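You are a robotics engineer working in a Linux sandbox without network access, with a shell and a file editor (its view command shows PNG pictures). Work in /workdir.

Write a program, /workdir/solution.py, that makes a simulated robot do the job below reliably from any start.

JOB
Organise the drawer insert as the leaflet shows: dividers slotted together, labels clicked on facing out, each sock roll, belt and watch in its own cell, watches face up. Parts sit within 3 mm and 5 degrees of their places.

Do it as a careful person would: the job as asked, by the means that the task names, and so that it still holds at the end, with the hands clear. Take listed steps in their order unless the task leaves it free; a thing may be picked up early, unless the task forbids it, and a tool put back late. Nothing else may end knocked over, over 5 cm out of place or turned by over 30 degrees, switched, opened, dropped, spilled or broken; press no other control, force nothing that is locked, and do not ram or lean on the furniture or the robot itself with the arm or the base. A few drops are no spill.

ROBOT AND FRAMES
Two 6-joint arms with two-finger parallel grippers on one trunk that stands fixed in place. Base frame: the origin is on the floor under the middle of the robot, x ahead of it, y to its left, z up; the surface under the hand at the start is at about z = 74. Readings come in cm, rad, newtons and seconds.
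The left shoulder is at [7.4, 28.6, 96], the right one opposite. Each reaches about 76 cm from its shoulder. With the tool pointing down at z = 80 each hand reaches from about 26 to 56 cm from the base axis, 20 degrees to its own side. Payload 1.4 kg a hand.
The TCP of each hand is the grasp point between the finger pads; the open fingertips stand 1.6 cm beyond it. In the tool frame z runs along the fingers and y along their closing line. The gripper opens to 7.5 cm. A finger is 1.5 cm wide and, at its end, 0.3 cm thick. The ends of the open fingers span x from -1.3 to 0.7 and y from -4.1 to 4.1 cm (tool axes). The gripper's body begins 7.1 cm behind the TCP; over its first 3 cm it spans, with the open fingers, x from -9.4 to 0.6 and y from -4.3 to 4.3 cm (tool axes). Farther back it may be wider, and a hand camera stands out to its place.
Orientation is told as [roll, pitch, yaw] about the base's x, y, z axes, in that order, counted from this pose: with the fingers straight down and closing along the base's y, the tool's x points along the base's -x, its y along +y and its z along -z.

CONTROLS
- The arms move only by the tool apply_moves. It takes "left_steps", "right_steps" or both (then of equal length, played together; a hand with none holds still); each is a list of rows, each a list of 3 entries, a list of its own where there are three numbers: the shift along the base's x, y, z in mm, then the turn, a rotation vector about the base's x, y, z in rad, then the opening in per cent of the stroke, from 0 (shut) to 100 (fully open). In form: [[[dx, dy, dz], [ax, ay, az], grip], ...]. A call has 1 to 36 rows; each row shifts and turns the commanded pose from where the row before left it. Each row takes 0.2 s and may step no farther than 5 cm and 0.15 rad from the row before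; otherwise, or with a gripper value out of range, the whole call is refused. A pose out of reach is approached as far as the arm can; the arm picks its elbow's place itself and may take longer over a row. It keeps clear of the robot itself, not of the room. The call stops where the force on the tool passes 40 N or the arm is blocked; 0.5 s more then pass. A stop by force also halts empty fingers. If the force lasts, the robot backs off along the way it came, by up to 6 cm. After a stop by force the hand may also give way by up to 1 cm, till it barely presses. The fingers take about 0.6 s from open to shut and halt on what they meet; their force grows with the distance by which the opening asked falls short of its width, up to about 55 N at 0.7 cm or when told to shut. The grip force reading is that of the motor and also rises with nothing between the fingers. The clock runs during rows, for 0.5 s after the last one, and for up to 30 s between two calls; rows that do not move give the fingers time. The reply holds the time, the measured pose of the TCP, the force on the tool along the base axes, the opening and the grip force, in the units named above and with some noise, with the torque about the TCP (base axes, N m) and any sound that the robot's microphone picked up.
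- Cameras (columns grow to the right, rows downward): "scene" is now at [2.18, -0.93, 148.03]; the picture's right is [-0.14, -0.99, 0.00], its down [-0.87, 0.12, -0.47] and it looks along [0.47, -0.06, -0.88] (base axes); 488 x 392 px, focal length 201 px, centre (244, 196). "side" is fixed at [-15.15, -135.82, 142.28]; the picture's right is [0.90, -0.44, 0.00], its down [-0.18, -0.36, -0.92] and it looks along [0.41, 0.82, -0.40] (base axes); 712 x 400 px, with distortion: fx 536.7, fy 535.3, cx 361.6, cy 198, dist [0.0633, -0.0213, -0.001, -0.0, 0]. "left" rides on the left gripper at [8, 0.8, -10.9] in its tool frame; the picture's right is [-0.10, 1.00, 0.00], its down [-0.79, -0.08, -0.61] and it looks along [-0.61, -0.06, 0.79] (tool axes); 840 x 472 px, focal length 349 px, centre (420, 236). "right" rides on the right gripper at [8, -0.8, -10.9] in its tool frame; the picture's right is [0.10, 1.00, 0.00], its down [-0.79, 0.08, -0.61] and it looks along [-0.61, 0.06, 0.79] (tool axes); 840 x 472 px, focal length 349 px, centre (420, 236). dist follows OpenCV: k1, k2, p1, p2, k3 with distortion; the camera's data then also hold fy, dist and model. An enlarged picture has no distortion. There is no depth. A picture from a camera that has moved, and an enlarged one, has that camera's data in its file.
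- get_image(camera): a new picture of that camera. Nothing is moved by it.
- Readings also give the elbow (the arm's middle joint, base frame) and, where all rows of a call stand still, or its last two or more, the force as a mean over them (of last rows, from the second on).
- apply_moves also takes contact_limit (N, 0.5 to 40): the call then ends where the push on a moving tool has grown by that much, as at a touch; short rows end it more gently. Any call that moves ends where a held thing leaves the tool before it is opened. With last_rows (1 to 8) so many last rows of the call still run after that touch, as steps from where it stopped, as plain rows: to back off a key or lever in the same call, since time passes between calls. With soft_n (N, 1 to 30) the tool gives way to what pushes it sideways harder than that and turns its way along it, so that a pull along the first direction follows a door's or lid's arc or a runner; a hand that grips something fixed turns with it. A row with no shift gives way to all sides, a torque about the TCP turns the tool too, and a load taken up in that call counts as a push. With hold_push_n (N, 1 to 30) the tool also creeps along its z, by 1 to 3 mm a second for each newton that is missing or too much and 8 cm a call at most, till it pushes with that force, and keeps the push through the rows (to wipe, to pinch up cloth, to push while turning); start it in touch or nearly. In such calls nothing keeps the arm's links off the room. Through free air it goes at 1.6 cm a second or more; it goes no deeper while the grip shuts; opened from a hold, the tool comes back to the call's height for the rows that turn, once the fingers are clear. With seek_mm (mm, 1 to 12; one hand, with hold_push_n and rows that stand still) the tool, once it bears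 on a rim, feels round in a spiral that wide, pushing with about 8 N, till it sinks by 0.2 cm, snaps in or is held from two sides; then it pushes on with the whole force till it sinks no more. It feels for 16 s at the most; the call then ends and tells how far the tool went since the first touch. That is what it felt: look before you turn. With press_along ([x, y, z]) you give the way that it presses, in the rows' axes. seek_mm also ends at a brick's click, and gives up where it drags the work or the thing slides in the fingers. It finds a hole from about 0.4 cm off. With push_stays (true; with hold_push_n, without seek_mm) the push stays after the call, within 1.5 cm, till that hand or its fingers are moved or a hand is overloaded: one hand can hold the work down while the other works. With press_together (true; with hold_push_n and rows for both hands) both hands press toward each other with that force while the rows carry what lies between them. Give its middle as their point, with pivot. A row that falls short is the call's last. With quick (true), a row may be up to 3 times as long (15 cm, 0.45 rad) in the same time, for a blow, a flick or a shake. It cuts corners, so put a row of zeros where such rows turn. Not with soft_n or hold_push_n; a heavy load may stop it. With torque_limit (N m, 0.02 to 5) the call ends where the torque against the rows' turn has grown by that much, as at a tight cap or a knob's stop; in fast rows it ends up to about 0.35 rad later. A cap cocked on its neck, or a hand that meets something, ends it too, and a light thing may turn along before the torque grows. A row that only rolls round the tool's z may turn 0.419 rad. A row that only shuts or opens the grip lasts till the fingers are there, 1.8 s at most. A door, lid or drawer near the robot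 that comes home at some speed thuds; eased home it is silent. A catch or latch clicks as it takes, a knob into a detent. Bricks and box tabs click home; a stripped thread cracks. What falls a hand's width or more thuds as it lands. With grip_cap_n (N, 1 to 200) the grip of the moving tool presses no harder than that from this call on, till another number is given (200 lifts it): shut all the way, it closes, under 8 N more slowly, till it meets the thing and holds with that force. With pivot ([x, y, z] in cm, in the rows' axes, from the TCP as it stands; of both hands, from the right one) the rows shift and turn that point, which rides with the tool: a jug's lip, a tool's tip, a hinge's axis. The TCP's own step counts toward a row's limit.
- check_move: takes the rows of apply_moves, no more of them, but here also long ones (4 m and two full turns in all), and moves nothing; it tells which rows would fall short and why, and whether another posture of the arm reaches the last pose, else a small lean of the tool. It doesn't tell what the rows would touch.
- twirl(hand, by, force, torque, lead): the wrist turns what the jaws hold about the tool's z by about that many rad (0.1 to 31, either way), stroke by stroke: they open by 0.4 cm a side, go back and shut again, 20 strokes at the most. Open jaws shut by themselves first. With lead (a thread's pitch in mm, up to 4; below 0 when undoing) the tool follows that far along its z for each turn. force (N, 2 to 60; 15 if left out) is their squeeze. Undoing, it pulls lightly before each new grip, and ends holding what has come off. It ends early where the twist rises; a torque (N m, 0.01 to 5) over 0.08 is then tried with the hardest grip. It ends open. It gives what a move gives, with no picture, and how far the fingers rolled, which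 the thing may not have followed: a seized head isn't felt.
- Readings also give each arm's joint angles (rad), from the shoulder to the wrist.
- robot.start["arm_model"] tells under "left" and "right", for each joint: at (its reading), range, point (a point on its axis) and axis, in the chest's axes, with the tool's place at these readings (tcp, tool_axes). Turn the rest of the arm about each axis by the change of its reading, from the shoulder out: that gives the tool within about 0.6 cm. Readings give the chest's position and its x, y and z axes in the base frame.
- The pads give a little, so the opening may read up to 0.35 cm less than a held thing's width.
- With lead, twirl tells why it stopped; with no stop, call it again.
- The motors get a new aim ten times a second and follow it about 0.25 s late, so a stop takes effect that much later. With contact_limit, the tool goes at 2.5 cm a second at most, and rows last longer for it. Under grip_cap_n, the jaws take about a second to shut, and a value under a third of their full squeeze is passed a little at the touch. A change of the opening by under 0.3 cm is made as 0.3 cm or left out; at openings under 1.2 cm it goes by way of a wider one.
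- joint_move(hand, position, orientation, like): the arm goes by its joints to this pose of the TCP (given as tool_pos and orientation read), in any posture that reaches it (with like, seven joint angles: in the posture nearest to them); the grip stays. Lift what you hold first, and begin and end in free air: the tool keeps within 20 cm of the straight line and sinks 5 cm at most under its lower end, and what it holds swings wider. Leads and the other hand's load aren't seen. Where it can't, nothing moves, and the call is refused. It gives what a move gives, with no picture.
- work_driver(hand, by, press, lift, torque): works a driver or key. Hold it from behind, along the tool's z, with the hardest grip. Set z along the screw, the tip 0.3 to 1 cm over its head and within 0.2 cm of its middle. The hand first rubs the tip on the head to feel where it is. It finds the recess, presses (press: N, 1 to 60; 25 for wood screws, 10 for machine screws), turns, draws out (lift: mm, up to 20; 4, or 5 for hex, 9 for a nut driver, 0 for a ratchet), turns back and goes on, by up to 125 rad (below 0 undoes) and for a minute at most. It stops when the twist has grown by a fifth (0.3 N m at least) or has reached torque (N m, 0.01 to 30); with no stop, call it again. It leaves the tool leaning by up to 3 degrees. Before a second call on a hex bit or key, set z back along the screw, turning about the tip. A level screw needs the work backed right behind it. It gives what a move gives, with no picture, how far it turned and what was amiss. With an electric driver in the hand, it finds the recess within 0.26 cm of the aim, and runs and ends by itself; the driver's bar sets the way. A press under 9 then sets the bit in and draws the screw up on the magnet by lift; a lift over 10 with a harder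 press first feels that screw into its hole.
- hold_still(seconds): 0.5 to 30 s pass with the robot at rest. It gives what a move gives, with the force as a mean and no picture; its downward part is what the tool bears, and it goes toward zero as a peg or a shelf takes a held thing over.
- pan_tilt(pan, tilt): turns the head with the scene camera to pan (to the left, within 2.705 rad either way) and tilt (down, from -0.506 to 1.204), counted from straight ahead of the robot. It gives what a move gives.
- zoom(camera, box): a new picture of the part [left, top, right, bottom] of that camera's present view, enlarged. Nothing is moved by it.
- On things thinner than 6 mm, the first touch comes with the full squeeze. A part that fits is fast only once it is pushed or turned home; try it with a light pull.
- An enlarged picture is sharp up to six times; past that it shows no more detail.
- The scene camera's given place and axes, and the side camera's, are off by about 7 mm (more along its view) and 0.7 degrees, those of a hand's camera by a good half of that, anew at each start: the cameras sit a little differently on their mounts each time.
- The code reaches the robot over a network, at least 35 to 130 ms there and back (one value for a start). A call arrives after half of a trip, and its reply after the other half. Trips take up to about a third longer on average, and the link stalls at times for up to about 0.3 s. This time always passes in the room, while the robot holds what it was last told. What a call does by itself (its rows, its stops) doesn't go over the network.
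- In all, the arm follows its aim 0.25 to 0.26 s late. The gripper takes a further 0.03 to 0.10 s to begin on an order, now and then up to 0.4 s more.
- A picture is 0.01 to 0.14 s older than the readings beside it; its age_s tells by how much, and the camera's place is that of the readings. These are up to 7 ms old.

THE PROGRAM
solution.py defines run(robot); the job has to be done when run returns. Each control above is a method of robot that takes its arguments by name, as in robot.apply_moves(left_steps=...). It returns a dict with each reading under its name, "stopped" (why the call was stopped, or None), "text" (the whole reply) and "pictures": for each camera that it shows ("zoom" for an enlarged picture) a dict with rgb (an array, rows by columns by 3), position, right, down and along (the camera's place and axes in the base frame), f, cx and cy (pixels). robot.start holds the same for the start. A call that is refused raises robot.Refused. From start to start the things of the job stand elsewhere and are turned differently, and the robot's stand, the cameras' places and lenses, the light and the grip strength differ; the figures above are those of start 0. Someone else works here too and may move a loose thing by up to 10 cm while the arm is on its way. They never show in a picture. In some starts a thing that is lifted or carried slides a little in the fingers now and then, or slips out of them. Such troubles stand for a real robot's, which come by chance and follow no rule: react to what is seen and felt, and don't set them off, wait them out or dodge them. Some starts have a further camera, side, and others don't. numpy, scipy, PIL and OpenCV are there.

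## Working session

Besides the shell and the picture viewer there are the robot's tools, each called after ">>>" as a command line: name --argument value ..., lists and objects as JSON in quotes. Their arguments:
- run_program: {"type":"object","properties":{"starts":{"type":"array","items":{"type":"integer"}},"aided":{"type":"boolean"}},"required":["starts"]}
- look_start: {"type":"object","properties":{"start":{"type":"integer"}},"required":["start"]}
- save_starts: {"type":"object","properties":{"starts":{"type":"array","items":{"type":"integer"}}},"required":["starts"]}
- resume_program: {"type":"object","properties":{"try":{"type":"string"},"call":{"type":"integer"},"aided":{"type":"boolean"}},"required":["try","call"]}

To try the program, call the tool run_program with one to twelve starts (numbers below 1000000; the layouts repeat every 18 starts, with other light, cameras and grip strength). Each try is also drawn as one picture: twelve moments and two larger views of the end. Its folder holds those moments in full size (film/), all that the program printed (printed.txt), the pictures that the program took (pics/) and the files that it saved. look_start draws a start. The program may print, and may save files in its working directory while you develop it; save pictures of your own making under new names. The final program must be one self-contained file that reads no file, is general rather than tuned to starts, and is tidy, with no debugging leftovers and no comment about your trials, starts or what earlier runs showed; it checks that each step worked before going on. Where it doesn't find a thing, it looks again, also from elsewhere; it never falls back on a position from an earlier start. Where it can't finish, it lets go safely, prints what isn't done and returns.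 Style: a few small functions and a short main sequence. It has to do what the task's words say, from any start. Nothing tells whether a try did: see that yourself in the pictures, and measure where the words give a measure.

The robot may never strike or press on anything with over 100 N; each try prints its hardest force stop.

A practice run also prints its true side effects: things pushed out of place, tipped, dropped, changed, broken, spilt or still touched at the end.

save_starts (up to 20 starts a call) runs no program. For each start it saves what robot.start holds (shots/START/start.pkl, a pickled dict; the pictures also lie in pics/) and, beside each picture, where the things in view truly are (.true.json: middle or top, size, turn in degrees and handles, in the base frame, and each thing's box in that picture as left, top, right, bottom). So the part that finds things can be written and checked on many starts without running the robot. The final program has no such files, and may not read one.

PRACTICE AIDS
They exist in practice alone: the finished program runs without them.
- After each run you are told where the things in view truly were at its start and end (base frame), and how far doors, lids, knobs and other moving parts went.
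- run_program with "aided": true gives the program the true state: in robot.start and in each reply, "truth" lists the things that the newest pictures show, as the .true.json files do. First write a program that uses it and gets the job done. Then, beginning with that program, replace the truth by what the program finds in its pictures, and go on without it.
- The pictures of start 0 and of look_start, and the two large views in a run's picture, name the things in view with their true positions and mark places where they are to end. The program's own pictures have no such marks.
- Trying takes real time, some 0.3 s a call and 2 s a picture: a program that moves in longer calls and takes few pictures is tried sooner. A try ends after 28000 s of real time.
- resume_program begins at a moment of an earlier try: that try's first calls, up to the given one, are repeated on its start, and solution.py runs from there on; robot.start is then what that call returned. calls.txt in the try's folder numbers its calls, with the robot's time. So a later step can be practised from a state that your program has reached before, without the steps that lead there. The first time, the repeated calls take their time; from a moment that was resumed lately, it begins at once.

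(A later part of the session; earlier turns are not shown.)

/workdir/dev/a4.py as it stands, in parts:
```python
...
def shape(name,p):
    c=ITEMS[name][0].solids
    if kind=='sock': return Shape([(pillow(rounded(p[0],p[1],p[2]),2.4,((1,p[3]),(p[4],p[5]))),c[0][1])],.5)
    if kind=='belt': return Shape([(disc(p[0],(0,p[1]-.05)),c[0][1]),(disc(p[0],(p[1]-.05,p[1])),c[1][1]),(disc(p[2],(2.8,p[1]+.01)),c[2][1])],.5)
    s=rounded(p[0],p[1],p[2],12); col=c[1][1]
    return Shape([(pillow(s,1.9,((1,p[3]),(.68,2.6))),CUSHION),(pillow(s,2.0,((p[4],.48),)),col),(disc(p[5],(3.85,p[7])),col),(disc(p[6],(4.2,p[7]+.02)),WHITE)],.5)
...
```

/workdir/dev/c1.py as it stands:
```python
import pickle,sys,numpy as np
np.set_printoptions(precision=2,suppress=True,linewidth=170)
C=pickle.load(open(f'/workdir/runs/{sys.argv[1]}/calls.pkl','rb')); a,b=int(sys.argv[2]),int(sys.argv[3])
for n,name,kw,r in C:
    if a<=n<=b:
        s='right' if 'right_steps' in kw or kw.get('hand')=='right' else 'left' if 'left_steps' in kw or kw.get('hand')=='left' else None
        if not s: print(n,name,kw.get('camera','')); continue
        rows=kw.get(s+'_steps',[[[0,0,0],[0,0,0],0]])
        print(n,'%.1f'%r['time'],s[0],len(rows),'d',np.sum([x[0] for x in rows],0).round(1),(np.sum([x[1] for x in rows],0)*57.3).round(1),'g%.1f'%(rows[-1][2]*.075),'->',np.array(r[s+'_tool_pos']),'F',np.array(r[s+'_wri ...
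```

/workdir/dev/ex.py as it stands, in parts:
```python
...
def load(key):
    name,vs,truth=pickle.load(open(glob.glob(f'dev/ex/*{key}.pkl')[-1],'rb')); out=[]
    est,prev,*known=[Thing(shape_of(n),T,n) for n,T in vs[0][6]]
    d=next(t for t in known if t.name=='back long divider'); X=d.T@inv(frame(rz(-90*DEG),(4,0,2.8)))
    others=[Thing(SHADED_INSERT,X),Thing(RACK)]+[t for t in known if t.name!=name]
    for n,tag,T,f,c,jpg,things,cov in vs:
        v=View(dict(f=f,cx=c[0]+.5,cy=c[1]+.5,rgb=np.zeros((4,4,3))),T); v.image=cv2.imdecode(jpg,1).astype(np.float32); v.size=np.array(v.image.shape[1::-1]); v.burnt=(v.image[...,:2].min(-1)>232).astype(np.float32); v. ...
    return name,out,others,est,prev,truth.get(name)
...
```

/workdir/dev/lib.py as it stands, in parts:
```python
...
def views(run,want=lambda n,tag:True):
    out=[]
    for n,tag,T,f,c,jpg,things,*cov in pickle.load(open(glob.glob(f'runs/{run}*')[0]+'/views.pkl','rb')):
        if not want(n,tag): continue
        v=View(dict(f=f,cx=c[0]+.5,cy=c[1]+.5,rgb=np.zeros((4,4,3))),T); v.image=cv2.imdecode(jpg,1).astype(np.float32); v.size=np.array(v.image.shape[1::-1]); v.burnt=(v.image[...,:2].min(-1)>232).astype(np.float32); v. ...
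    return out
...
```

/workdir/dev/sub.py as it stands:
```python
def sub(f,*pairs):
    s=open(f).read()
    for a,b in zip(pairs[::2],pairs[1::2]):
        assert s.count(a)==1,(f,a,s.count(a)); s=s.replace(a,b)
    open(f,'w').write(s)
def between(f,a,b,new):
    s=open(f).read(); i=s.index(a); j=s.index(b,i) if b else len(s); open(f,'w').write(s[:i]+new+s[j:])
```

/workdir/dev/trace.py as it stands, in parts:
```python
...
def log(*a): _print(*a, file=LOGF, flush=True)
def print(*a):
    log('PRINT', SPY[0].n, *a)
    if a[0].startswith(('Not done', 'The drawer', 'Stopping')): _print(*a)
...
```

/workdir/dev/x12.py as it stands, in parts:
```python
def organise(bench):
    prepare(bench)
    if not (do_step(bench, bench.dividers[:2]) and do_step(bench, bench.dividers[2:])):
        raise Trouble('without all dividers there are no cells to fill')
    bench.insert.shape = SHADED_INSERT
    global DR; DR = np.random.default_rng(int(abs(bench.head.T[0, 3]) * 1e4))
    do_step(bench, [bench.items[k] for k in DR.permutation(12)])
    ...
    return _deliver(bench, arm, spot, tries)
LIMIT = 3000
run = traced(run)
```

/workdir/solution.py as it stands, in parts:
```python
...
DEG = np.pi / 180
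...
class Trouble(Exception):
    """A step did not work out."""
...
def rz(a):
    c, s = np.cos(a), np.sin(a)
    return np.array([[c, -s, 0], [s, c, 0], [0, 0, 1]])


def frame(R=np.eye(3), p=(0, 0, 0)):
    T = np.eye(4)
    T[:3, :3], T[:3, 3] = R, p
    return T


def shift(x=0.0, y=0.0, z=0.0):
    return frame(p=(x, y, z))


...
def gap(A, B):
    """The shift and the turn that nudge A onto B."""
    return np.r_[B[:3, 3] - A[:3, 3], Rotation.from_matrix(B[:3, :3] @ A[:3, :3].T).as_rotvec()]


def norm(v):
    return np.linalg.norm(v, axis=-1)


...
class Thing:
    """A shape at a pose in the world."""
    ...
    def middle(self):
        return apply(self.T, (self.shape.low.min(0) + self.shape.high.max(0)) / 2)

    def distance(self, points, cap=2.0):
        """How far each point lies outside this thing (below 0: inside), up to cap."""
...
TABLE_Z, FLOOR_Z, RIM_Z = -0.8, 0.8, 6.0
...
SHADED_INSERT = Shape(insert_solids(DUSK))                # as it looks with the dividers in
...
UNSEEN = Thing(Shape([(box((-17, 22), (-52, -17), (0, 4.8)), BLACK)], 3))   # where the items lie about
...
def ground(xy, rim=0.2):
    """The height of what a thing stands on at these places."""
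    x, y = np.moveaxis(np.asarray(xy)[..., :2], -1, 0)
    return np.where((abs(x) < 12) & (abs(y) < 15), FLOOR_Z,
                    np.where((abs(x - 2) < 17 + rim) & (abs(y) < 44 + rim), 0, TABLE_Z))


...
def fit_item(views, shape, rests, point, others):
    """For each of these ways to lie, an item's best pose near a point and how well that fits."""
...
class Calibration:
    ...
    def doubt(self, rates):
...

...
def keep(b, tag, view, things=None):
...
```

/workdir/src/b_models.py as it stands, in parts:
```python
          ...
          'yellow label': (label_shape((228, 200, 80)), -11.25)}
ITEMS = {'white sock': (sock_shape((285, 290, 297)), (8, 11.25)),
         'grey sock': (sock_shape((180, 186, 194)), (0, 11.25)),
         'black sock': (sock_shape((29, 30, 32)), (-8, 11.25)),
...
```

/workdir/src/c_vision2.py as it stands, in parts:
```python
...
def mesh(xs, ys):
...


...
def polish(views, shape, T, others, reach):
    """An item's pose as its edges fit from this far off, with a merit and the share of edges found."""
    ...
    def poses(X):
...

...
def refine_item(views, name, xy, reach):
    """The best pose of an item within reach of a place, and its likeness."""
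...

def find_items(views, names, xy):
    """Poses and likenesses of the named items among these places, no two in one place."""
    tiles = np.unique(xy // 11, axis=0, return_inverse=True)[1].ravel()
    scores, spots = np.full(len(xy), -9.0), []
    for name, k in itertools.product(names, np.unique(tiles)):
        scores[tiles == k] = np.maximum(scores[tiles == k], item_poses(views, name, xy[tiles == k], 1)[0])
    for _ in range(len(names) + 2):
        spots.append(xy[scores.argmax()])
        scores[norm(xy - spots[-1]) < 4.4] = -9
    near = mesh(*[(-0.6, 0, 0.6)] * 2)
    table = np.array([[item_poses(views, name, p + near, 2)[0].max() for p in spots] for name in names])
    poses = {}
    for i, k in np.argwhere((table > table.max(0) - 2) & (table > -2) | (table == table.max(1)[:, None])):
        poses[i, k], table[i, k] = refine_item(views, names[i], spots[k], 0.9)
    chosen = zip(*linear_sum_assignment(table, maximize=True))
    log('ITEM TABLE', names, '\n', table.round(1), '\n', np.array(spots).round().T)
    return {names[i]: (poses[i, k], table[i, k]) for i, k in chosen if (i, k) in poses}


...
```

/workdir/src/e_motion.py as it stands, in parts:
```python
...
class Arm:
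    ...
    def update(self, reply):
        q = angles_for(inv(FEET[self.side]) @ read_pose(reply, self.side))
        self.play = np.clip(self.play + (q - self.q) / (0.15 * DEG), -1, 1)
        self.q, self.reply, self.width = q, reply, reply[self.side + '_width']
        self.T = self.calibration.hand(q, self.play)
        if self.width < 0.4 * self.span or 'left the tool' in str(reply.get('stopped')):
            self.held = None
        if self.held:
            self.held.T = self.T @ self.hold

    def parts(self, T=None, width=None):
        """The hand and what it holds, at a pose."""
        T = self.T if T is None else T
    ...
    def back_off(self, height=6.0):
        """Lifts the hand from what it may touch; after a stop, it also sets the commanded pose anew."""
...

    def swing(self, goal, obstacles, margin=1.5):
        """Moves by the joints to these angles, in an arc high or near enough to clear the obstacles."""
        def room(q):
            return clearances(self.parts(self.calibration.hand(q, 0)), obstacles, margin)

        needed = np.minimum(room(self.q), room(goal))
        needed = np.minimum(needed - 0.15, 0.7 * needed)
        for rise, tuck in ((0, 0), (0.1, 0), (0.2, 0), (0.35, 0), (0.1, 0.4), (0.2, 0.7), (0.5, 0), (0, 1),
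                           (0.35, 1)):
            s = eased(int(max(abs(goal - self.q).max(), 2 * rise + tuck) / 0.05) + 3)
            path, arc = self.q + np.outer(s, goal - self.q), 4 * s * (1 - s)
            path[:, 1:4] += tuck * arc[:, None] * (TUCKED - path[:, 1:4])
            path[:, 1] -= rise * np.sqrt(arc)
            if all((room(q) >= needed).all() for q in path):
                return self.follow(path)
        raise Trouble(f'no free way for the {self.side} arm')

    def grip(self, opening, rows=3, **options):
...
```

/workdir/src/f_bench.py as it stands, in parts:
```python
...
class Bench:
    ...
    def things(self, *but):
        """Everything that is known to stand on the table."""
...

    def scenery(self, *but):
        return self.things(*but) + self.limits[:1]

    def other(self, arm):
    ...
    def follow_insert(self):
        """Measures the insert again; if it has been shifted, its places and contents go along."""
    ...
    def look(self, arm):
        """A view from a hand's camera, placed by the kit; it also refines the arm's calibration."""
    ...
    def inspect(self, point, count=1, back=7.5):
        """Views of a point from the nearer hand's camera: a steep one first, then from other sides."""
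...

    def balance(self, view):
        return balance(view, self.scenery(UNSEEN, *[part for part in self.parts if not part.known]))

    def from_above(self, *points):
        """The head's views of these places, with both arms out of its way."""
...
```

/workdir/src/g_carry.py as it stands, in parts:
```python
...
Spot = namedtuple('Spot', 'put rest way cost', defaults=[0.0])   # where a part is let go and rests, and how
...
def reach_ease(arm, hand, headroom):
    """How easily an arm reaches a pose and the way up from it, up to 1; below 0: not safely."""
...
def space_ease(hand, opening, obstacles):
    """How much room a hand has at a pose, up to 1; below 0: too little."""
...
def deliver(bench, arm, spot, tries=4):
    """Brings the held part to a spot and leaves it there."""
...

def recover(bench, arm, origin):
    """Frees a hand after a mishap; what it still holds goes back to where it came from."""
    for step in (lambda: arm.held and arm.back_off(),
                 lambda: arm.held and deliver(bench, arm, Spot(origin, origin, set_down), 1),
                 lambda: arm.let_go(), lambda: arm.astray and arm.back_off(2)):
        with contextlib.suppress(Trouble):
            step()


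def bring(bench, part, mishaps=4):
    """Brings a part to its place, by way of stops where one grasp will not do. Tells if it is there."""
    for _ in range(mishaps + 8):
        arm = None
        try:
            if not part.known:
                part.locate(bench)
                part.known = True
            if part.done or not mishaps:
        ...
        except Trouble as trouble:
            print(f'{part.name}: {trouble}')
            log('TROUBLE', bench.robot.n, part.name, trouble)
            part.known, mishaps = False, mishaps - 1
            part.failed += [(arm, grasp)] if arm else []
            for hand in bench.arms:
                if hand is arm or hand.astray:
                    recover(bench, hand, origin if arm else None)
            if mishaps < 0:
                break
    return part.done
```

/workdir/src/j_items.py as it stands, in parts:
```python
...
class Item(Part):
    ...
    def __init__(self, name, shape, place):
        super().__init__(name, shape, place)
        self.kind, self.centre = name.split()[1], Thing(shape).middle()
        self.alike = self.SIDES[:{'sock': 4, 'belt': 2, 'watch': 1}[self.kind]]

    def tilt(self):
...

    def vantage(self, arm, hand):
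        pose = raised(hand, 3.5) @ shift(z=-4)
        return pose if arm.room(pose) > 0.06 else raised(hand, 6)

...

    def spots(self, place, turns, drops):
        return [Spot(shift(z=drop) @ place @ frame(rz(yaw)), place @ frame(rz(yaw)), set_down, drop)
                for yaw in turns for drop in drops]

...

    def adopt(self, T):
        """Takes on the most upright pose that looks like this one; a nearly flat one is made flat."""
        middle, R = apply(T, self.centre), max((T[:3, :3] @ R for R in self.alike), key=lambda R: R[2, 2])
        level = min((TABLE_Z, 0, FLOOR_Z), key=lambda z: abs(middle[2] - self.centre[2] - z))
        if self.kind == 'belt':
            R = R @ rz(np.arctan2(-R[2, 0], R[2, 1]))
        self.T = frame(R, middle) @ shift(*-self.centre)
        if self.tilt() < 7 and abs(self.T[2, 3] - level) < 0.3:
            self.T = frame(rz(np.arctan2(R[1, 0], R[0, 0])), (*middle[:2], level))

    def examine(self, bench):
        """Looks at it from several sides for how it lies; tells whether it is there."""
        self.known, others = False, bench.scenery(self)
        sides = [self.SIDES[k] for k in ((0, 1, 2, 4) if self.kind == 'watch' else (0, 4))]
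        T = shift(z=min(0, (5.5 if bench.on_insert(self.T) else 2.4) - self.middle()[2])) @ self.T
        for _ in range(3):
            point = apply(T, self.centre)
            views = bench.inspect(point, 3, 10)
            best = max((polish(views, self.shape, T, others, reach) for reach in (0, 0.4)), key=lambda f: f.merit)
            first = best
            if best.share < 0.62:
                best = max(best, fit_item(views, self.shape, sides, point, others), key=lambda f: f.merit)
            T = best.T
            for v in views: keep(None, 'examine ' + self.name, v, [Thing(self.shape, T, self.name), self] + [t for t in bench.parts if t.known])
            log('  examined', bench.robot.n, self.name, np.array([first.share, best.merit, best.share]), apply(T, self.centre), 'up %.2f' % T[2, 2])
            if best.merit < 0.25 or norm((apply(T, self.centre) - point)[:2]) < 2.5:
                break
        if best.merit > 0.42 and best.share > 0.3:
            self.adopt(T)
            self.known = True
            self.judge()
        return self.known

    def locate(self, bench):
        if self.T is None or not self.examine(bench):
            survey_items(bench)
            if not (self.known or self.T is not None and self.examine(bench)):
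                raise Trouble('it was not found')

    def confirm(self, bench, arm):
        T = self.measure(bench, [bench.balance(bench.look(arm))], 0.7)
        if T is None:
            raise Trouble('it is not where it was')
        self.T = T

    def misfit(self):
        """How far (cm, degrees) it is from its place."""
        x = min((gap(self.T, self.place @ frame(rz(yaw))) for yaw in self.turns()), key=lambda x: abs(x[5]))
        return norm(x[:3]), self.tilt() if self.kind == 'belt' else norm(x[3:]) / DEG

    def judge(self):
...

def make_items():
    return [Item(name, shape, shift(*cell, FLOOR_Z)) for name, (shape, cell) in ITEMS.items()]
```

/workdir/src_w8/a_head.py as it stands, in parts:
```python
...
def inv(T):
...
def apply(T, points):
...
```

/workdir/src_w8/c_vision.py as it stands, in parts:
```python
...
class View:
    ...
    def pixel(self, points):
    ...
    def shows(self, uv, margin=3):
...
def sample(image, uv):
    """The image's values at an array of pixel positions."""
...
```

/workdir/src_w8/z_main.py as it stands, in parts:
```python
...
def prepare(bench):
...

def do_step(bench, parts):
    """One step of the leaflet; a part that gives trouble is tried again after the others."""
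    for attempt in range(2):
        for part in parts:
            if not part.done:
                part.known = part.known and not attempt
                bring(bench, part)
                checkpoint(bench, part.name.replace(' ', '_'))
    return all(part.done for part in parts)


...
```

```bash
cd /workdir; cat > /tmp/e7.py <<'EOF'
exec(open('dev/sub.py').read())
sub('src/b_models.py',"(285, 290, 297)","(250, 254, 260)","(180, 186, 194)","(168, 173, 180)")
sub('src/c_vision2.py','def find_items(','''def mottled(views, T):
    """Whether a sock's top is flecked; that tells the grey one from the white one in any light."""
    points = apply(T, np.insert(mesh(np.linspace(-1.3, 1.3, 33), np.linspace(-1.6, 1.6, 41)), 2, 4.7, axis=1))
    flecks = []
    for view in views:
        uv = view.pixel(points)
        if (view.shows(uv) & (sample(view.known, uv / 4)[:, 3] > apply(inv(view.T), points)[:, 2])).all():
            fine, coarse = [cv2.GaussianBlur(sample(view.tones, uv).reshape(41, 33, 3), (0, 0), s) for s in (1, 2.5)]
            flecks.append((fine - coarse)[4:-4, 4:-4, 0].std())
    return np.median(flecks or [0]) > 0.008


def find_items(''',
'''refine_item(views, names[i], spots[k], 0.9)
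''','''refine_item(views, names[i], spots[k], 0.9)
        if names[i] == ('white sock' if mottled(views, poses[i, k]) else 'grey sock'):
            table[i, k] -= 2.5
''')
EOF
python /tmp/e7.py; cat > dev/it2.sh <<'EOF'
#!/bin/bash
grep "$2" /workdir/runs/$1*/log.txt | grep "^MOVE\|^PRINT\|^DROP\|examined\|NO PLAN\|found" | sed "s/$2//; s/; the commanded.*//; s/set_down//; s/  */ /g" | cut -c1-${4:-150} | head -${3:-40}
EOF
chmod +x dev/it2.sh; cat runs/029*/log.txt | grep "^PRINT" | cut -d: -f2 | sort | uniq -c | sort -rn; grep -c "NO PLAN" runs/029*/log.txt | cut -d: -f2 | tr '\n' ' '; echo; dev/it2.sh 029_start66 "blue watch" 16; echo;  dev/it2.sh 029_start66 "gold watch" 10; echo; dev/it2.sh 029_start56 "red watch" 24
```

```text
     67  dropped for practice
     34  it was not found
     26  the hand has caught on something; trying again
     19  the hand has caught on something
     10  it is not where it was
      8  a pose is out of reach of the right arm
      7  the right arm stopped
      6  a pose is out of reach of the right arm; trying again
      5  no free way for the right arm
      3  the left arm stopped
      3  it is not seated
      3  a pose is out of reach of the left arm
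      2  the fingers do not get down beside it
      1  the fingers did not catch it
2 6 4 5 7 5 4 1 5 5 1 5 
 found 1.9
 found 1.9
 found 1.8
 found 1.7
 found 1.3
 found 1.3
 found 1.4

 found 1.6
MOVE 277 right 5.25 from [ 15.11 -22.01 0.04] [yaw 1 lean 35] to [ 8. -11.25 1.9 ] [yaw -0 lean 35] t 510.1
DROP 291 2 [ 7.62 -17.46 10.43] 9
PRINT 292 : dropped for practice
 examined 300 False [ 7.62 -17.46 10.43] 9
 found -0.2
 examined 331 True [ 13.88 -21.9 2.34] 91
MOVE 331 right 5.3500000000000005 from [ 15.66 -20.56 2.4 ] [yaw 37 lean 41] to [ -8. -20.95 0.77] [yaw 90 lean -22] t 689.1
 examined 365 True [ -7.74 -20.83 2.23] 0
MOVE 365 right 4.45 from [ -7.74 -20.83 0. ] [yaw -0 lean 10] to [ -8. -22. 0.15] [yaw -90 lean 10] t 761.4

 found 2.8
MOVE 381 right 4.45 from [ 6.42 -30.81 -0. ] [yaw 92 lean 0] to [ -8. -11.25 0.95] [yaw 90 lean 0] t 765.4
PRINT 396 : the right arm stopped: stopped in row 16 (right hand): the held thing left the tool
 examined 406 False [ 6.28 -31.51 8.1 ] 0
 found -1.4
 examined 429 False [ 22.95 -24.2 1.43] 0
PRINT 429 : it was not found
TROUBLE 429 it was not found
 examined 436 False [ 22.95 -24.2 1.43] 0
 found -1.3
 examined 459 False [ 22.95 -24.5 1.43] 0
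PRINT 459 : it was not found
TROUBLE 459 it was not found
 examined 466 False [ 22.95 -24.5 1.43] 0
 found -1.4
 examined 489 False [ 22.95 -24.4 1.43] 0
PRINT 489 : it was not found
TROUBLE 489 it was not found
 examined 496 False [ 22.95 -24.4 1.43] 0
 found -1.4
 examined 519 True [ 24.38 -24.94 -0.74] 130
```

```bash
cd /workdir; timeout 100 python dev/c1.py 029_start56 392 402 | cut -c1-200; grep -B3 "^PRINT.*\(out of reach\|no free\)" runs/029*/log.txt | grep -v "TROUBLE\|^--\|look\|measure" | cut -c15-170 | sed 's/.log.txt//; s/  */ /g' | head -50; python - <<'EOF'
import pickle,cv2,numpy as np
V=[v for v in pickle.load(open('runs/029_start56/views.pkl','rb')) if 385<v[0]<425 and v[1] in ('look','items')]
print([(v[0],v[1]) for v in V]); I=[v for v in V if v[1]=='items']
ims=[cv2.resize(cv2.imdecode(v[5],1),(500,300),interpolation=cv2.INTER_AREA) for v in (V[0],V[1],I[0],I[-1])]
cv2.imwrite('dev/t.png',np.vstack([np.hstack(ims[:2]),np.hstack(ims[2:])])[:,:,::-1])
EOF
```

```text
392 830.4 r 2 d [ -6.1  -4.3 -12.5] [-1.4  1.9 -0.1] g5.7 -> [ 47.21 -29.73  77.93] F [-2. -0.  1.] w 5.8 0.1  
393 831.4 r 2 d [-0.7 -2.6 -0.9] [ 1.1  0.2 -0.8] g5.7 -> [ 47.17 -30.01  77.89] F [-4.  0.  1.] w 5.8 0.0  
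394 833.3 r 1 d [0. 0. 0.] [0. 0. 0.] g0.0 -> [ 47.18 -30.13  77.93] F [0. 2. 0.] w 4.38 15.9  
395 836.1 r 11 d [ 4.7  0.5 74.4] [ 0.2 -2.1  0. ] g0.0 -> [ 47.02 -30.15  83.8 ] F [-1.  0. -4.] w 4.38 16.2  
396 841.1 r 18 d [-140.9  224.8    0.5] [ 0.   2.6 -2.5] g0.0 -> [34.24 -7.56 86.27] F [ 2.  2. -0.] w 1.68 0.1 stopped in row 16 (right hand): the held thing left the tool; the commanded pose is now 
397 842.5 r 3 d [0. 0. 0.] [0. 0. 0.] g5.4 -> [34.16 -7.49 86.23] F [ 1. -0.  0.] w 5.31 0.1  
398 845.3 r 11 d [-0.4 -0.4 67.6] [ 0.6 -0.6  0. ] g5.4 -> [34.13 -7.57 92.22] F [ 1.  1. -2.] w 5.31 0.0  
399 846.1 r 1 d [0 0 0] [0. 0. 0.] g0.0 -> [34.13 -7.53 92.2 ] F [-1. -1. -2.] w 5.31 0.3  
400 847.1 r 1 d [0. 0. 0.] [0. 0. 0.] g7.5 -> [34.14 -7.54 92.2 ] F [-1. -1. -0.] w 7.51 0.0  
401 850.5 r 12 d [ 133.  -188.8  -60.3] [-22.3   0.1  -1.3] g7.5 -> [ 47.1  -26.12  86.71] F [-4. -1.  1.] w 7.51 0.1  
402 get_image right
55- picked 388 width 6.19 of 5.42662480856938 force 17.1 [ 0.13 -0.04 0.26]
55:PRINT 393 black belt: a pose is out of reach of the right arm; trying again
55:PRINT 394 black belt: a pose is out of reach of the right arm; trying again
55:PRINT 395 black belt: a pose is out of reach of the right arm; trying again
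55:PRINT 396 black belt: a pose is out of reach of the right arm
55-# 398 apply_moves ['thud']
55:PRINT 401 black belt: no free way for the right arm
55:PRINT 403 black belt: no free way for the right arm
55:PRINT 405 black belt: no free way for the right arm
55:PRINT 407 black belt: no free way for the right arm
55-checkpoint black_belt 407
55-MOVE red sock 407 right 4.9 from [ -2.52 -39.77 -0.06] [yaw -85 lean 10] to [-8. 3.75 0.95] [yaw 90 lean 10] set_down t 925.6
55:PRINT 408 red sock: no free way for the right arm
55- item grey sock share 0.86 colour 2.0 at [ -0.25 -32.34 1.2 ] 170.1
55:PRINT 816 grey sock: a pose is out of reach of the right arm
55- item grey sock share 0.93 colour 1.8 at [ -0.13 -32.34 1.03] 169.3
55:PRINT 827 grey sock: a pose is out of reach of the right arm
56- item pink sock share 0.91 colour 0.5 at [ -5.8 -24.44 0.24] -95.1
56:PRINT 877 pink sock: a pose is out of reach of the left arm
56- item pink sock share 0.52 colour 2.9 at [8.1 5.04 0.8 ] 2.3
56:PRINT 936 pink sock: a pose is out of reach of the right arm
59- insert 0.79 [ 0.01 -0.01 0.01]
59:PRINT 1045 black belt: a pose is out of reach of the right arm; trying again
59:PRINT 1046 black belt: a pose is out of reach of the right arm; trying again
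59:PRINT 1047 black belt: a pose is out of reach of the right arm; trying again
59:PRINT 1048 black belt: a pose is out of reach of the right arm
59- item black belt share 0.80 colour 2.7 at [ 9.79 -3.31 3.88] 90.0
59:PRINT 1175 black belt: a pose is out of reach of the left arm
60- item teal sock share 0.78 colour 0.3 at [ 15.85 -31.21 0.63] 3.7
60:PRINT 827 teal sock: a pose is out of reach of the right arm
65- item white sock share 0.95 colour 1.2 at [-12.27 -25.61 1.94] 178.5
65:PRINT 1027 white sock: a pose is out of reach of the right arm
66- item grey sock share 0.44 colour 0.8 at [-0.12 10.53 0.05] -50.9
66:PRINT 634 grey sock: a pose is out of reach of the left arm
68- item gold watch share 0.42 colour 4.1 at [ 11.29 -53.89 1.41] -106.5
68:PRINT 280 gold watch: a pose is out of reach of the right arm
[(386, 'look'), (402, 'look'), (404, 'look'), (406, 'look'), (412, 'look'), (414, 'look'), (416, 'look'), (418, 'look'), (420, 'look'), (422, 'look'), (422, 'items'), (422, 'items'), (422, 'items'), (422, 'items'), (422, 'items'), (422, 'items'), (422, 'items'), (422, 'items'), (424, 'look')]
```

View /workdir/dev/t.png

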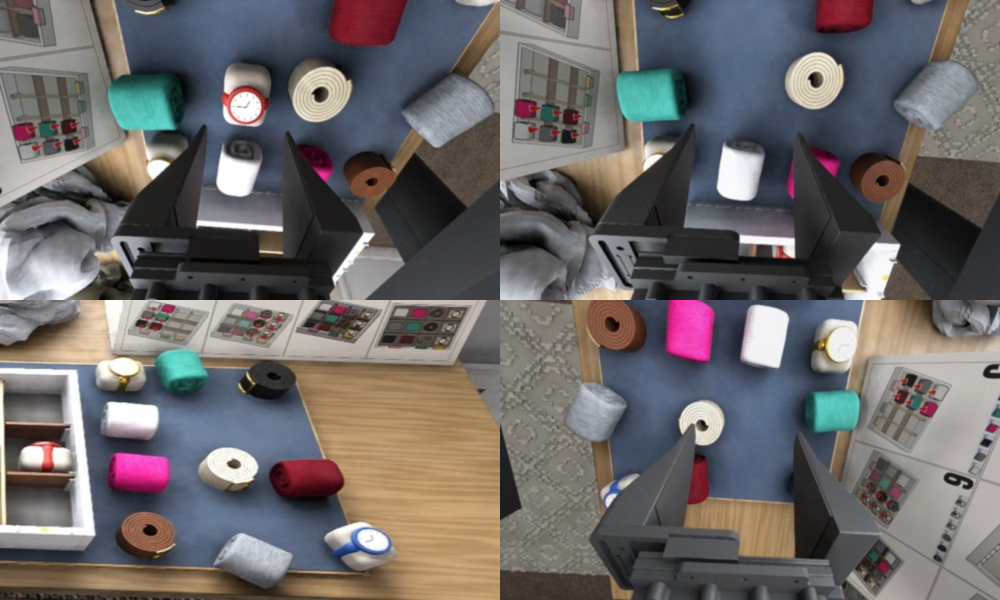

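```bash
cd /workdir; cat > /tmp/e8.py <<'EOF'
exec(open('dev/sub.py').read())
sub('src/e_motion.py',"""        if self.width < 0.4 * self.span or 'left the tool' in str(reply.get('stopped')):
            self.held = None
        if self.held:
            self.held.T = self.T @ self.hold
""","""        if self.held:
            self.held.T = self.T @ self.hold
        if self.width < 0.4 * self.span or 'left the tool' in str(reply.get('stopped')):
            self.held = None
""",
"def swing(self, goal, obstacles, margin=1.5):","def swing(self, goal, obstacles, margin=1.5, tries=2):",
"""        raise Trouble(f'no free way for the {self.side} arm')
""","""        if tries == 1:
            raise Trouble(f'no free way for the {self.side} arm')
        self.back_off(4)
        self.swing(goal, obstacles, margin / 2, tries - 1)
""")
sub('src/f_bench.py',"""        return self.things(*but) + self.limits[:1]
""","""        \"\"\"What pictures should show: no part whose whereabouts are in doubt.\"\"\"
        return self.things(*but, *[part for part in self.parts if not part.known]) + self.limits[:1]
""","""    def balance(self, view):
        return balance(view, self.scenery(UNSEEN, *[part for part in self.parts if not part.known]))""",
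"""    def balance(self, view, *but):
        return balance(view, self.scenery(UNSEEN, *but))""")
sub('src/g_carry.py',"""    def vantage(self""","""    def refuges(self, bench):
        \"\"\"Where else it can be laid down when it cannot go back to where it came from.\"\"\"
        return []

    def vantage(self""")
between('src/g_carry.py','def recover','def bring','''def lay_down(bench, arm, origin):
    """Takes a held part back to where it came from, or else to the nearest refuge within reach."""
    spots = sorted(arm.held.refuges(bench), key=lambda spot: norm(gap(arm.held.T, spot.put)[3:]))
    hands = [(spot, spot.put @ inv(arm.hold)) for spot in spots]
    spots = [spot for spot, hand in hands if reach_ease(arm, hand, arm.held.headroom) > 0
             and space_ease(hand, arm.width, bench.things() + bench.limits) > 0]
    for spot in [Spot(origin, origin, set_down)] + spots[:2]:
        with contextlib.suppress(Trouble):
            if arm.held:
                arm.back_off(3)
                deliver(bench, arm, spot, 1)


def recover(bench, arm, origin):
    """Frees a hand after a mishap."""
    for step in (lambda: arm.held and lay_down(bench, arm, origin), arm.let_go,
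                 lambda: arm.astray and arm.back_off(2)):
        with contextlib.suppress(Trouble):
            step()


''')
sub('src/g_carry.py',"""            if mishaps < 0:
""","""            if arm:
                part.T = shift(z=min(0, max(origin[2, 3], 2.4) - part.middle()[2])) @ part.T
            if mishaps < 0:
""")
between('src/j_items.py','    def spots','    def adopt','''    def spots(self, bench, place, turns, drops):
        """The ways to set it upright at a place, unless another item lies there."""
        if any(norm(item.middle() - place[:3, 3]) < 5.5 for item in bench.items if item.known and item is not self):
            return []
        return [Spot(shift(z=drop) @ place @ frame(rz(yaw)), place @ frame(rz(yaw)), set_down, drop)
                for yaw in turns for drop in drops]

    def free_places(self, bench):
        """Some places on the mat with room around them."""
        spots = np.insert(mesh(np.arange(-10, 13, 2), np.arange(-38, -21, 2)), 2, 2, axis=1)
        room = np.min([t.distance(spots, 5) for t in bench.things(self, bench.rack)], 0)
        spots = spots[room >= min(4.2, room.max()), :2]
        return [shift(*min(spots, key=lambda p: norm(p - best))) for best in ((-10, -24), (-4, -24), (2, -32))]

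    def refuges(self, bench, tilts=()):
        """The ways to lay it on the mat as it is, or with these tilts; the more upright the better."""
        spots = []
        for place, R, yaw in itertools.product(self.free_places(bench)[1:] + [shift(2, 28)],
                                               [self.T[:3, :3], *tilts], np.arange(8) * 45 * DEG):
            T = place @ frame(rz(yaw) @ R) @ shift(*-self.centre)
            T = shift(z=0.25 - apply(T, self.shape.corners)[:, 2].min()) @ T
            if R[2, 2] > self.T[2, 2] or norm(apply(T, self.centre) - self.middle()) > 5:
                spots.append(Spot(T, T, set_down, 4 * (1 - R[2, 2]) + (place[1, 3] > 0)))
        return spots

    def goals(self, bench):
        """Its cell; but when it has tipped over, it is first set upright on the mat."""
        if self.tilt() < 22:
            return self.spots(bench, self.place, self.turns(), (0.15, 0.6, 1.1) if self.retouches >= 0 else ())
        tilts = [turn(a * DEG) for turn in (rx, ry) for a in (28, -28, 90, -90, 118, -118)]
        return self.refuges(bench, [R for R in tilts if R[2, 2] > self.T[2, 2] + 0.3] + [np.eye(3)])

    def stops(self, bench):
        """It can wait in an empty cell near the middle, or on a free part of the mat."""
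        cells = [bench.insert.T @ shift(x, y, FLOOR_Z) for x in (-8, 0) for y in (-3.75, 3.75)]
        places = [T for T in cells + self.free_places(bench) if norm(gap(T, self.place)) > 1 and self.tilt() < 22]
        return [spot for T in places for spot in self.spots(bench, T, np.arange(4) * 90 * DEG, (0.15,))]

    def refit(self, bench, views, reaches):
        """Its best fit to views, from where it is thought to be."""
        best = max((polish(views, self.shape, self.T, bench.scenery(self), reach) for reach in reaches),
                   key=lambda f: f.merit)
        log('   item', self.name, np.array(best[:2]), 'at', best.T[:3, 3], gap(self.T, best.T)[:3], (gap(self.T, best.T)[3:] / DEG).round())
        spin = gap(self.T, best.T)[3:] @ best.T[:3, 2] * (self.kind == 'belt')
        return best._replace(T=best.T @ frame(rz(-spin)))

    def still_there(self, bench, views):
        best = self.refit(bench, views, (0, 0.3))
        return best.share > 0.3 and norm(gap(self.T, best.T)[:3]) < 0.5

''')
between('src/j_items.py','    def examine','def make_items','''    def examine(self, bench):
        """Looks at it from several sides for how it lies; tells whether it is there."""
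        self.known = False
        sides = [self.SIDES[k] for k in ((0, 1, 2, 4) if self.kind == 'watch' else (0, 4))]
        for _ in range(3):
            point, prev = self.middle(), Thing(self.shape, self.T, self.name)
            views = bench.inspect(point, 3, 10)
            best = self.refit(bench, views, (0, 0.4))
            if best.share < 0.62:
                best = max(best, fit_item(views, self.shape, sides, point, bench.scenery()), key=lambda f: f.merit)
            for v in views: keep(None, 'examine ' + self.name, v, [Thing(self.shape, best.T, self.name), prev] + [t for t in bench.parts if t.known])
            log('  examined', bench.robot.n, self.name, np.array(best[:2]), apply(best.T, self.centre), 'up %.2f' % best.T[2, 2])
            if best.merit > 0.25:
                self.adopt(best.T)
            if norm((self.middle() - point)[:2]) < 2.5:
                break
        self.known = best.merit > 0.42 and best.share > 0.3
        return self.known

    def locate(self, bench):
        if self.T is None or not self.examine(bench):
            survey_items(bench)
            if not (self.known or self.T is not None and self.examine(bench)):
                self.vain += [] if self.T is None else [self.middle()[:2]]
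                raise Trouble('it was not found')
        off, turned = self.misfit()
        self.done = off < 0.28 and turned < 4.5
        self.retouches = self.retouches - 1 if off < 1.4 and self.tilt() < 10 else max(self.retouches, 0)
        log('  judged', self.name, round(off, 2), round(turned, 1), self.done)

    def confirm(self, bench, arm):
        view = bench.balance(bench.look(arm), self)
        best = self.refit(bench, [view], (0, 0.7, 0.7)); keep(None, 'confirm', view, [Thing(self.shape, best.T, self.name)])
        if best.share < 0.3 or norm(gap(self.T, best.T)[:3]) > 0.8 or norm(gap(self.T, best.T)[3:]) > 15 * DEG:
            raise Trouble('it is not where it was')
        self.T = best.T

    def misfit(self):
        """How far (cm, degrees) it is from its place."""
        x = min((gap(self.T, self.place @ frame(rz(yaw))) for yaw in self.turns()), key=lambda x: abs(x[5]))
        return norm(x[:3]), self.tilt() if self.kind == 'belt' else norm(x[3:]) / DEG

    def review(self, bench, arm):
        self.known = False


def survey_items(bench):
    """Checks the waiting items from the head, and looks for lost ones from there and from the hands."""
    views = [bench.balance(view, *bench.items) for view in bench.from_above((2, -35, 2), (0, 0, 2))]
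    bench.follow_insert()
    for item in bench.items:
        item.known = item.done or item.known and item.still_there(bench, views)
    lost = [item for item in bench.items if not item.known]
    points = [(-8, -26), (-8, -44), (5, -44), (15, -44), (15, -24), (5, -26)]
    xy = mesh(np.arange(-17, 23, 1.25), np.arange(-55, 55, 1.25))
    wanted = (xy[:, 1] < -18) | (xy[:, 0] > 15) & (xy[:, 1] < -10)
    if not bench.unseen:
        points += [(6, -9), (-7, -9), (-7, 8), (6, 8), (2, 26)]
        wanted = (xy[:, 1] < 38) & np.all([norm(xy - t.middle()[:2]) > 2 for t in bench.items if t.known], 0)
    views = [bench.balance(view) for view in views]
    views += [view for point in points for view in bench.inspect((*point, 3), 1, 14)]
    for v in views: keep(None, 'items', v, [t for t in bench.parts if t.known])
    for place in [place for item in lost for place in item.vain]:
        wanted &= norm(xy - place) > 3
    found = find_items(views, [item.name for item in lost], xy[wanted])
    lost = [item for item in lost if item.name in found]
    for item in lost:
        log('  found', item.name, round(found[item.name][1], 1), found[item.name][0][:2, 3])
        item.T, item.known = found[item.name][0], bool(bench.unseen)
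    bench.unseen = []
    for item, best in [(item, item.refit(bench, views, (0, 0.3))) for item in lost if item.known]:
        flat = len(set(ground(apply(item.T, 0.7 * item.shape.corners)))) == 1
        item.T, item.known = best.T, flat and best.share > 0.35


''')
sub('src/j_items.py',"self.kind, self.centre = name.split()[1], Thing(shape).middle()\n","self.kind, self.centre = name.split()[1], Thing(shape).middle()\n        self.vain = []                  # where it has been looked for in vain\n")
between('src/z_main.py','def organise','def run','''def check_items(bench):
    """Looks over the filled insert from the head, and sees to items that have been disturbed."""
    views = [bench.balance(view, *bench.items) for view in bench.from_above(bench.insert.middle())]
    bench.follow_insert()
    for item in bench.items:
        if item.known and not item.still_there(bench, views):
            item.known = item.done = False
    do_step(bench, bench.items, 1)


def organise(bench):
    prepare(bench)
    if not (do_step(bench, bench.dividers[:2]) and do_step(bench, bench.dividers[2:])):
        raise Trouble('without all dividers there are no cells to fill')
    bench.insert.shape = SHADED_INSERT
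    for parts in bench.labels, bench.items[:6], bench.items[6:]:
        do_step(bench, parts)
    check_items(bench)


''')
sub('src/z_main.py',"def do_step(bench, parts):","def do_step(bench, parts, attempts=2):","in range(2):","in range(attempts):")
EOF
python /tmp/e8.py; grep -n "scenery(" src/*.py | grep -v "j_items" | cut -c1-170; sed -i 's/^LIMIT = 3000/LIMIT = 3400/' dev/x12.py; dev/build.sh dev/x12.py; python -m pyflakes solution.py | head; timeout 200 python dev/m11.py 7 | cut -c1-220
```

```text
src/f_bench.py:29:    def scenery(self, *but):
src/f_bench.py:124:        view, others = self.enlarged(self.head, self.insert.middle(), 56), self.scenery(*riders)
src/f_bench.py:149:        kit, others = copies(marks), self.scenery(*marks) + self.other(arm).outline() + arm.parts()[4:]
src/f_bench.py:210:        return balance(view, self.scenery(UNSEEN, *but))
src/g_carry.py:145:    measure(part, views, bench.scenery(), near, far, arm.T[:3, 3])
src/h_dividers.py:67:        return measure(self, views, bench.scenery(self), spread([0.1, 0.05, 0.1], [0.1, 0.4, 0.15], axes),
src/i_labels.py:90:                T, share, lead = fit_label(views, self.name, point, bench.scenery(self), self.T)
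src/i_labels.py:102:        share = fit([view], [trial], bench.scenery(self), spread(0.08, 1.5))[0]
LAYOUT 7
  gold watch 2 [ 15. -22.] 6s r w5.4 c0.0 [yaw -0 lean 20] -> (-6,-24) tilt 90 [yaw -0 lean 20] | r w5.4 c0.0 [yaw -0 lean -10] -> (-5,-25) tilt 28 [yaw 45 lean 52] | r w4.5 c0.0 [yaw -45 lean 20] -> (8,-11) tilt 0 [yaw 
  gold watch 4 [ 15. -22.] 3s r w5.3 c1.5 [yaw 60 lean 40] -> (4,-33) tilt 28 [yaw 75 lean -32] | r w4.5 c0.0 [yaw -90 lean 20] -> (8,-11) tilt 0 [yaw 90 lean 20]
  gold watch 1 [ 15. -22.] 9s r w5.4 c0.4 [yaw -0 lean 30] -> (-4,-26) tilt 118 [yaw -90 lean -32] | r w5.4 c0.0 [yaw -90 lean 30] -> (-4,-25) tilt 28 [yaw -90 lean -32] | r w4.5 c0.0 [yaw -0 lean 20] -> (8,-11) tilt 0 [
  gold watch 2 [  8. -11.] 2s r w4.6 c1.5 [yaw 90 lean 20] -> (4,-33) tilt 28 [yaw -0 lean 64] | r w4.5 c0.0 [yaw -0 lean 20] -> (8,-11) tilt 0 [yaw 90 lean 20]
  gold watch 4 [  8. -11.] 3s r w4.6 c0.2 [yaw 90 lean 20] -> (4,-33) tilt 28 [yaw 90 lean -42] | r w4.5 c0.0 [yaw -90 lean 20] -> (8,-11) tilt 0 [yaw 90 lean 20]
  brown belt 4 [-14. -25.] 9s r w5.4 c0.4 [yaw -2 lean 20] -> (4,-33) tilt 28 [yaw 90 lean -42] | r w5.7 c0.4 [yaw -0 lean 0] -> (0,-4) tilt 0 [yaw 90 lean 0]
  brown belt 4 [ 0. -4.] 8s r w3.2 c0.8 [yaw -0 lean 20] -> (4,-33) tilt 28 [yaw -0 lean 64] | r w5.7 c0.4 [yaw -0 lean 0] -> (0,-4) tilt 0 [yaw 90 lean 0]
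  red sock 4 [-8.  4.] 6s r w5.0 c0.4 [yaw 90 lean 20] -> (-4,-25) tilt 28 [yaw -90 lean -42] | r w4.9 c0.0 [yaw -90 lean 20] -> (-8,4) tilt 0 [yaw 90 lean 20]
python3.13: No module named pyflakes
```

```bash
cd /workdir && ls && wc -l src/* && cat dev/build.sh && cat dev/x12.py && cat dev/x6.py && cat dev/trace.py
```

```text
dev
pics
runs
shots
solution.py
src
src_w6
src_w7
src_w8
start0
  134 src/a_head.py
  137 src/b_models.py
  196 src/c_vision.py
  293 src/c_vision2.py
  144 src/d_arm.py
  192 src/e_motion.py
  216 src/f_bench.py
  233 src/g_carry.py
   99 src/h_dividers.py
  113 src/i_labels.py
  184 src/j_items.py
   53 src/z_main.py
 1994 total
#!/bin/bash
# usage: dev/build.sh experiment.py
cd /workdir
( for f in src/[a-z]_*.py; do cat $f; echo; echo; done; [ -n "$1" ] && cat dev/trace.py "$@" ) > solution.py
python -c "import ast;ast.parse(open('solution.py').read())"
def organise(bench):
    prepare(bench)
    if not (do_step(bench, bench.dividers[:2]) and do_step(bench, bench.dividers[2:])):
        raise Trouble('without all dividers there are no cells to fill')
    bench.insert.shape = SHADED_INSERT
    global DR; DR = np.random.default_rng(int(abs(bench.head.T[0, 3]) * 1e4))
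    do_step(bench, [bench.items[k] for k in DR.permutation(12)])
_deliver = deliver
def deliver(bench, arm, spot, tries=4):
    part = arm.held
    if isinstance(part, Item) and tries == 4 and not hasattr(part, 'dropped'):
        part.dropped = True
        if DR.random() < {'watch': 1, 'belt': 0.7, 'sock': 0.4}[part.kind]:
            mode = DR.choice(3, p=[0.5, 0.25, 0.25]); hover = shift(z=part.hover) @ spot.put @ inv(arm.hold)
            T = arm.T if mode == 0 else shift(*DR.normal(size=2) * 1.5) @ hover if mode == 1 else shift(0, -DR.uniform(3, 14), 0.5) @ hover
            if mode and bench.fits(arm, T, 0.3): bench.travel(arm, T)
            for _ in range(6):
                T = nudge(arm.T, np.r_[0, 0, 0, arm.T[:3, 1] * DR.uniform(25 if mode == 0 else 0, 70) * DR.choice([-1, 1]) * DEG], part.middle())
                if bench.fits(arm, T, 0.3): bench.travel(arm, T, 0.3); break
            log('DROP', bench.robot.n, part.name, mode, part.middle(), round(part.tilt()))
            arm.held = None; arm.grip(7.5)
            raise Trouble('dropped for practice')
    return _deliver(bench, arm, spot, tries)
LIMIT = 3400
run = traced(run)
run = traced(run)


# ---- dev only
import pickle, time, traceback, io
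np.set_printoptions(precision=2, suppress=True, linewidth=170)
LOGF = open('log.txt', 'w')
_print = print
def log(*a): _print(*a, file=LOGF, flush=True)
def print(*a):
    log('PRINT', SPY[0].n, *a)
    if a[0].startswith(('Not done', 'The drawer', 'Stopping')): _print(*a)
LIMIT = 2700
class TimeUp(BaseException): pass
def describe(T):
    R = T[:3, :3]; return '[yaw %.0f lean %.0f]' % (np.arctan2(-R[0, 1], R[1, 1]) / DEG, np.sign(-R[2, 0]) * np.arccos(min(1, -R[2, 2])) / DEG)
SPY = []
class Spy:
    def __init__(s, robot): s._r, s.start, s.Refused, s.n, s.calls = robot, robot.start, robot.Refused, 0, []; SPY.append(s)
    def __getattr__(s, name):
        f = getattr(s._r, name)
        def g(**kw):
            r = f(**kw); s.n += 1
            extra = [str(v)[:200] for k, v in r.items() if ('reach' in k or k in ('stopped', 'heard')) and v]
            if extra: log('#', s.n, name, extra)
            s.calls.append((s.n, name, kw, {k: v for k, v in r.items() if k != 'pictures'}))
            if r.get('time', 0) > LIMIT: raise TimeUp
            return r
        return g
VIEWS = []
def keep(b, tag, view, things=None):
    if not hasattr(view, 'jpg'): view.jpg = cv2.imencode('.jpg', view.image.clip(0, 255).astype(np.uint8), [1, 85])[1]
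    VIEWS.append((SPY[0].n, tag, view.T.copy(), view.f, view.centre, view.jpg, [(t.name, t.T.copy()) for t in (things or [])],
                  [(t.T.copy(), [c for c, _ in t.shape.solids]) for t in view.cover]))
_look = Bench.look
def look(s, arm, *a, **k):
    T = arm.T; t = time.process_time(); v = _look(s, arm, *a, **k)
    log('look', s.robot.n, arm.side, 'share %.2f' % v.share, 'at', arm.T[:3, 3], 'moved', gap(T, arm.T)[:3], gap(T, arm.T)[3:] / DEG, 't %.1f' % (time.process_time() - t))
    keep(s, 'look', v, s.things(*s.kit, UNSEEN)); return v
Bench.look = look
class _P(pickle.Pickler):
    def persistent_id(s, o):
        if isinstance(o, Spy): return ('R',)
        if isinstance(o, type) and globals().get(o.__name__) is o: return ('G', o.__name__)
        if isinstance(o, (Shape, Thing)):
            for k, v in globals().items():
                if v is o and k.isupper(): return ('G', k)
                if isinstance(v, dict) and k.isupper():
                    for kk, vv in v.items():
                        if vv[0] is o: return ('D', k, kk)
        if isinstance(o, np.ndarray) and o.size > 100000: return ('N',)
def checkpoint(b, name):
    for a in b.arms: a.reply = {k: v for k, v in a.reply.items() if k != 'pictures'}
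    f = io.BytesIO(); _P(f).dump(b)
    open('ck_%d_%s.pkl' % (b.robot.n, name), 'wb').write(f.getvalue()); log('checkpoint', name, b.robot.n); dump(b.robot)
def restore(robot, path):
    class U(pickle.Unpickler):
        def persistent_load(s, p): return robot if p[0] == 'R' else None if p[0] == 'N' else globals()[p[1]] if p[0] == 'G' else globals()[p[1]][p[2]][0]
    robot.n = int(path.split('/')[-1].split('_')[1])
    return U(open(path, 'rb')).load()
def dump(spy): pickle.dump(spy.calls, open('calls.pkl', 'wb')); pickle.dump(VIEWS, open('views.pkl', 'wb'))
def traced(body):
    def run(robot):
        spy = Spy(robot)
        try: body(spy)
        except TimeUp: _print('dev time limit'); log('TIME UP')
        except Exception: _print(traceback.format_exc()[-1000:]); log(traceback.format_exc())
        dump(spy)
    return run
```

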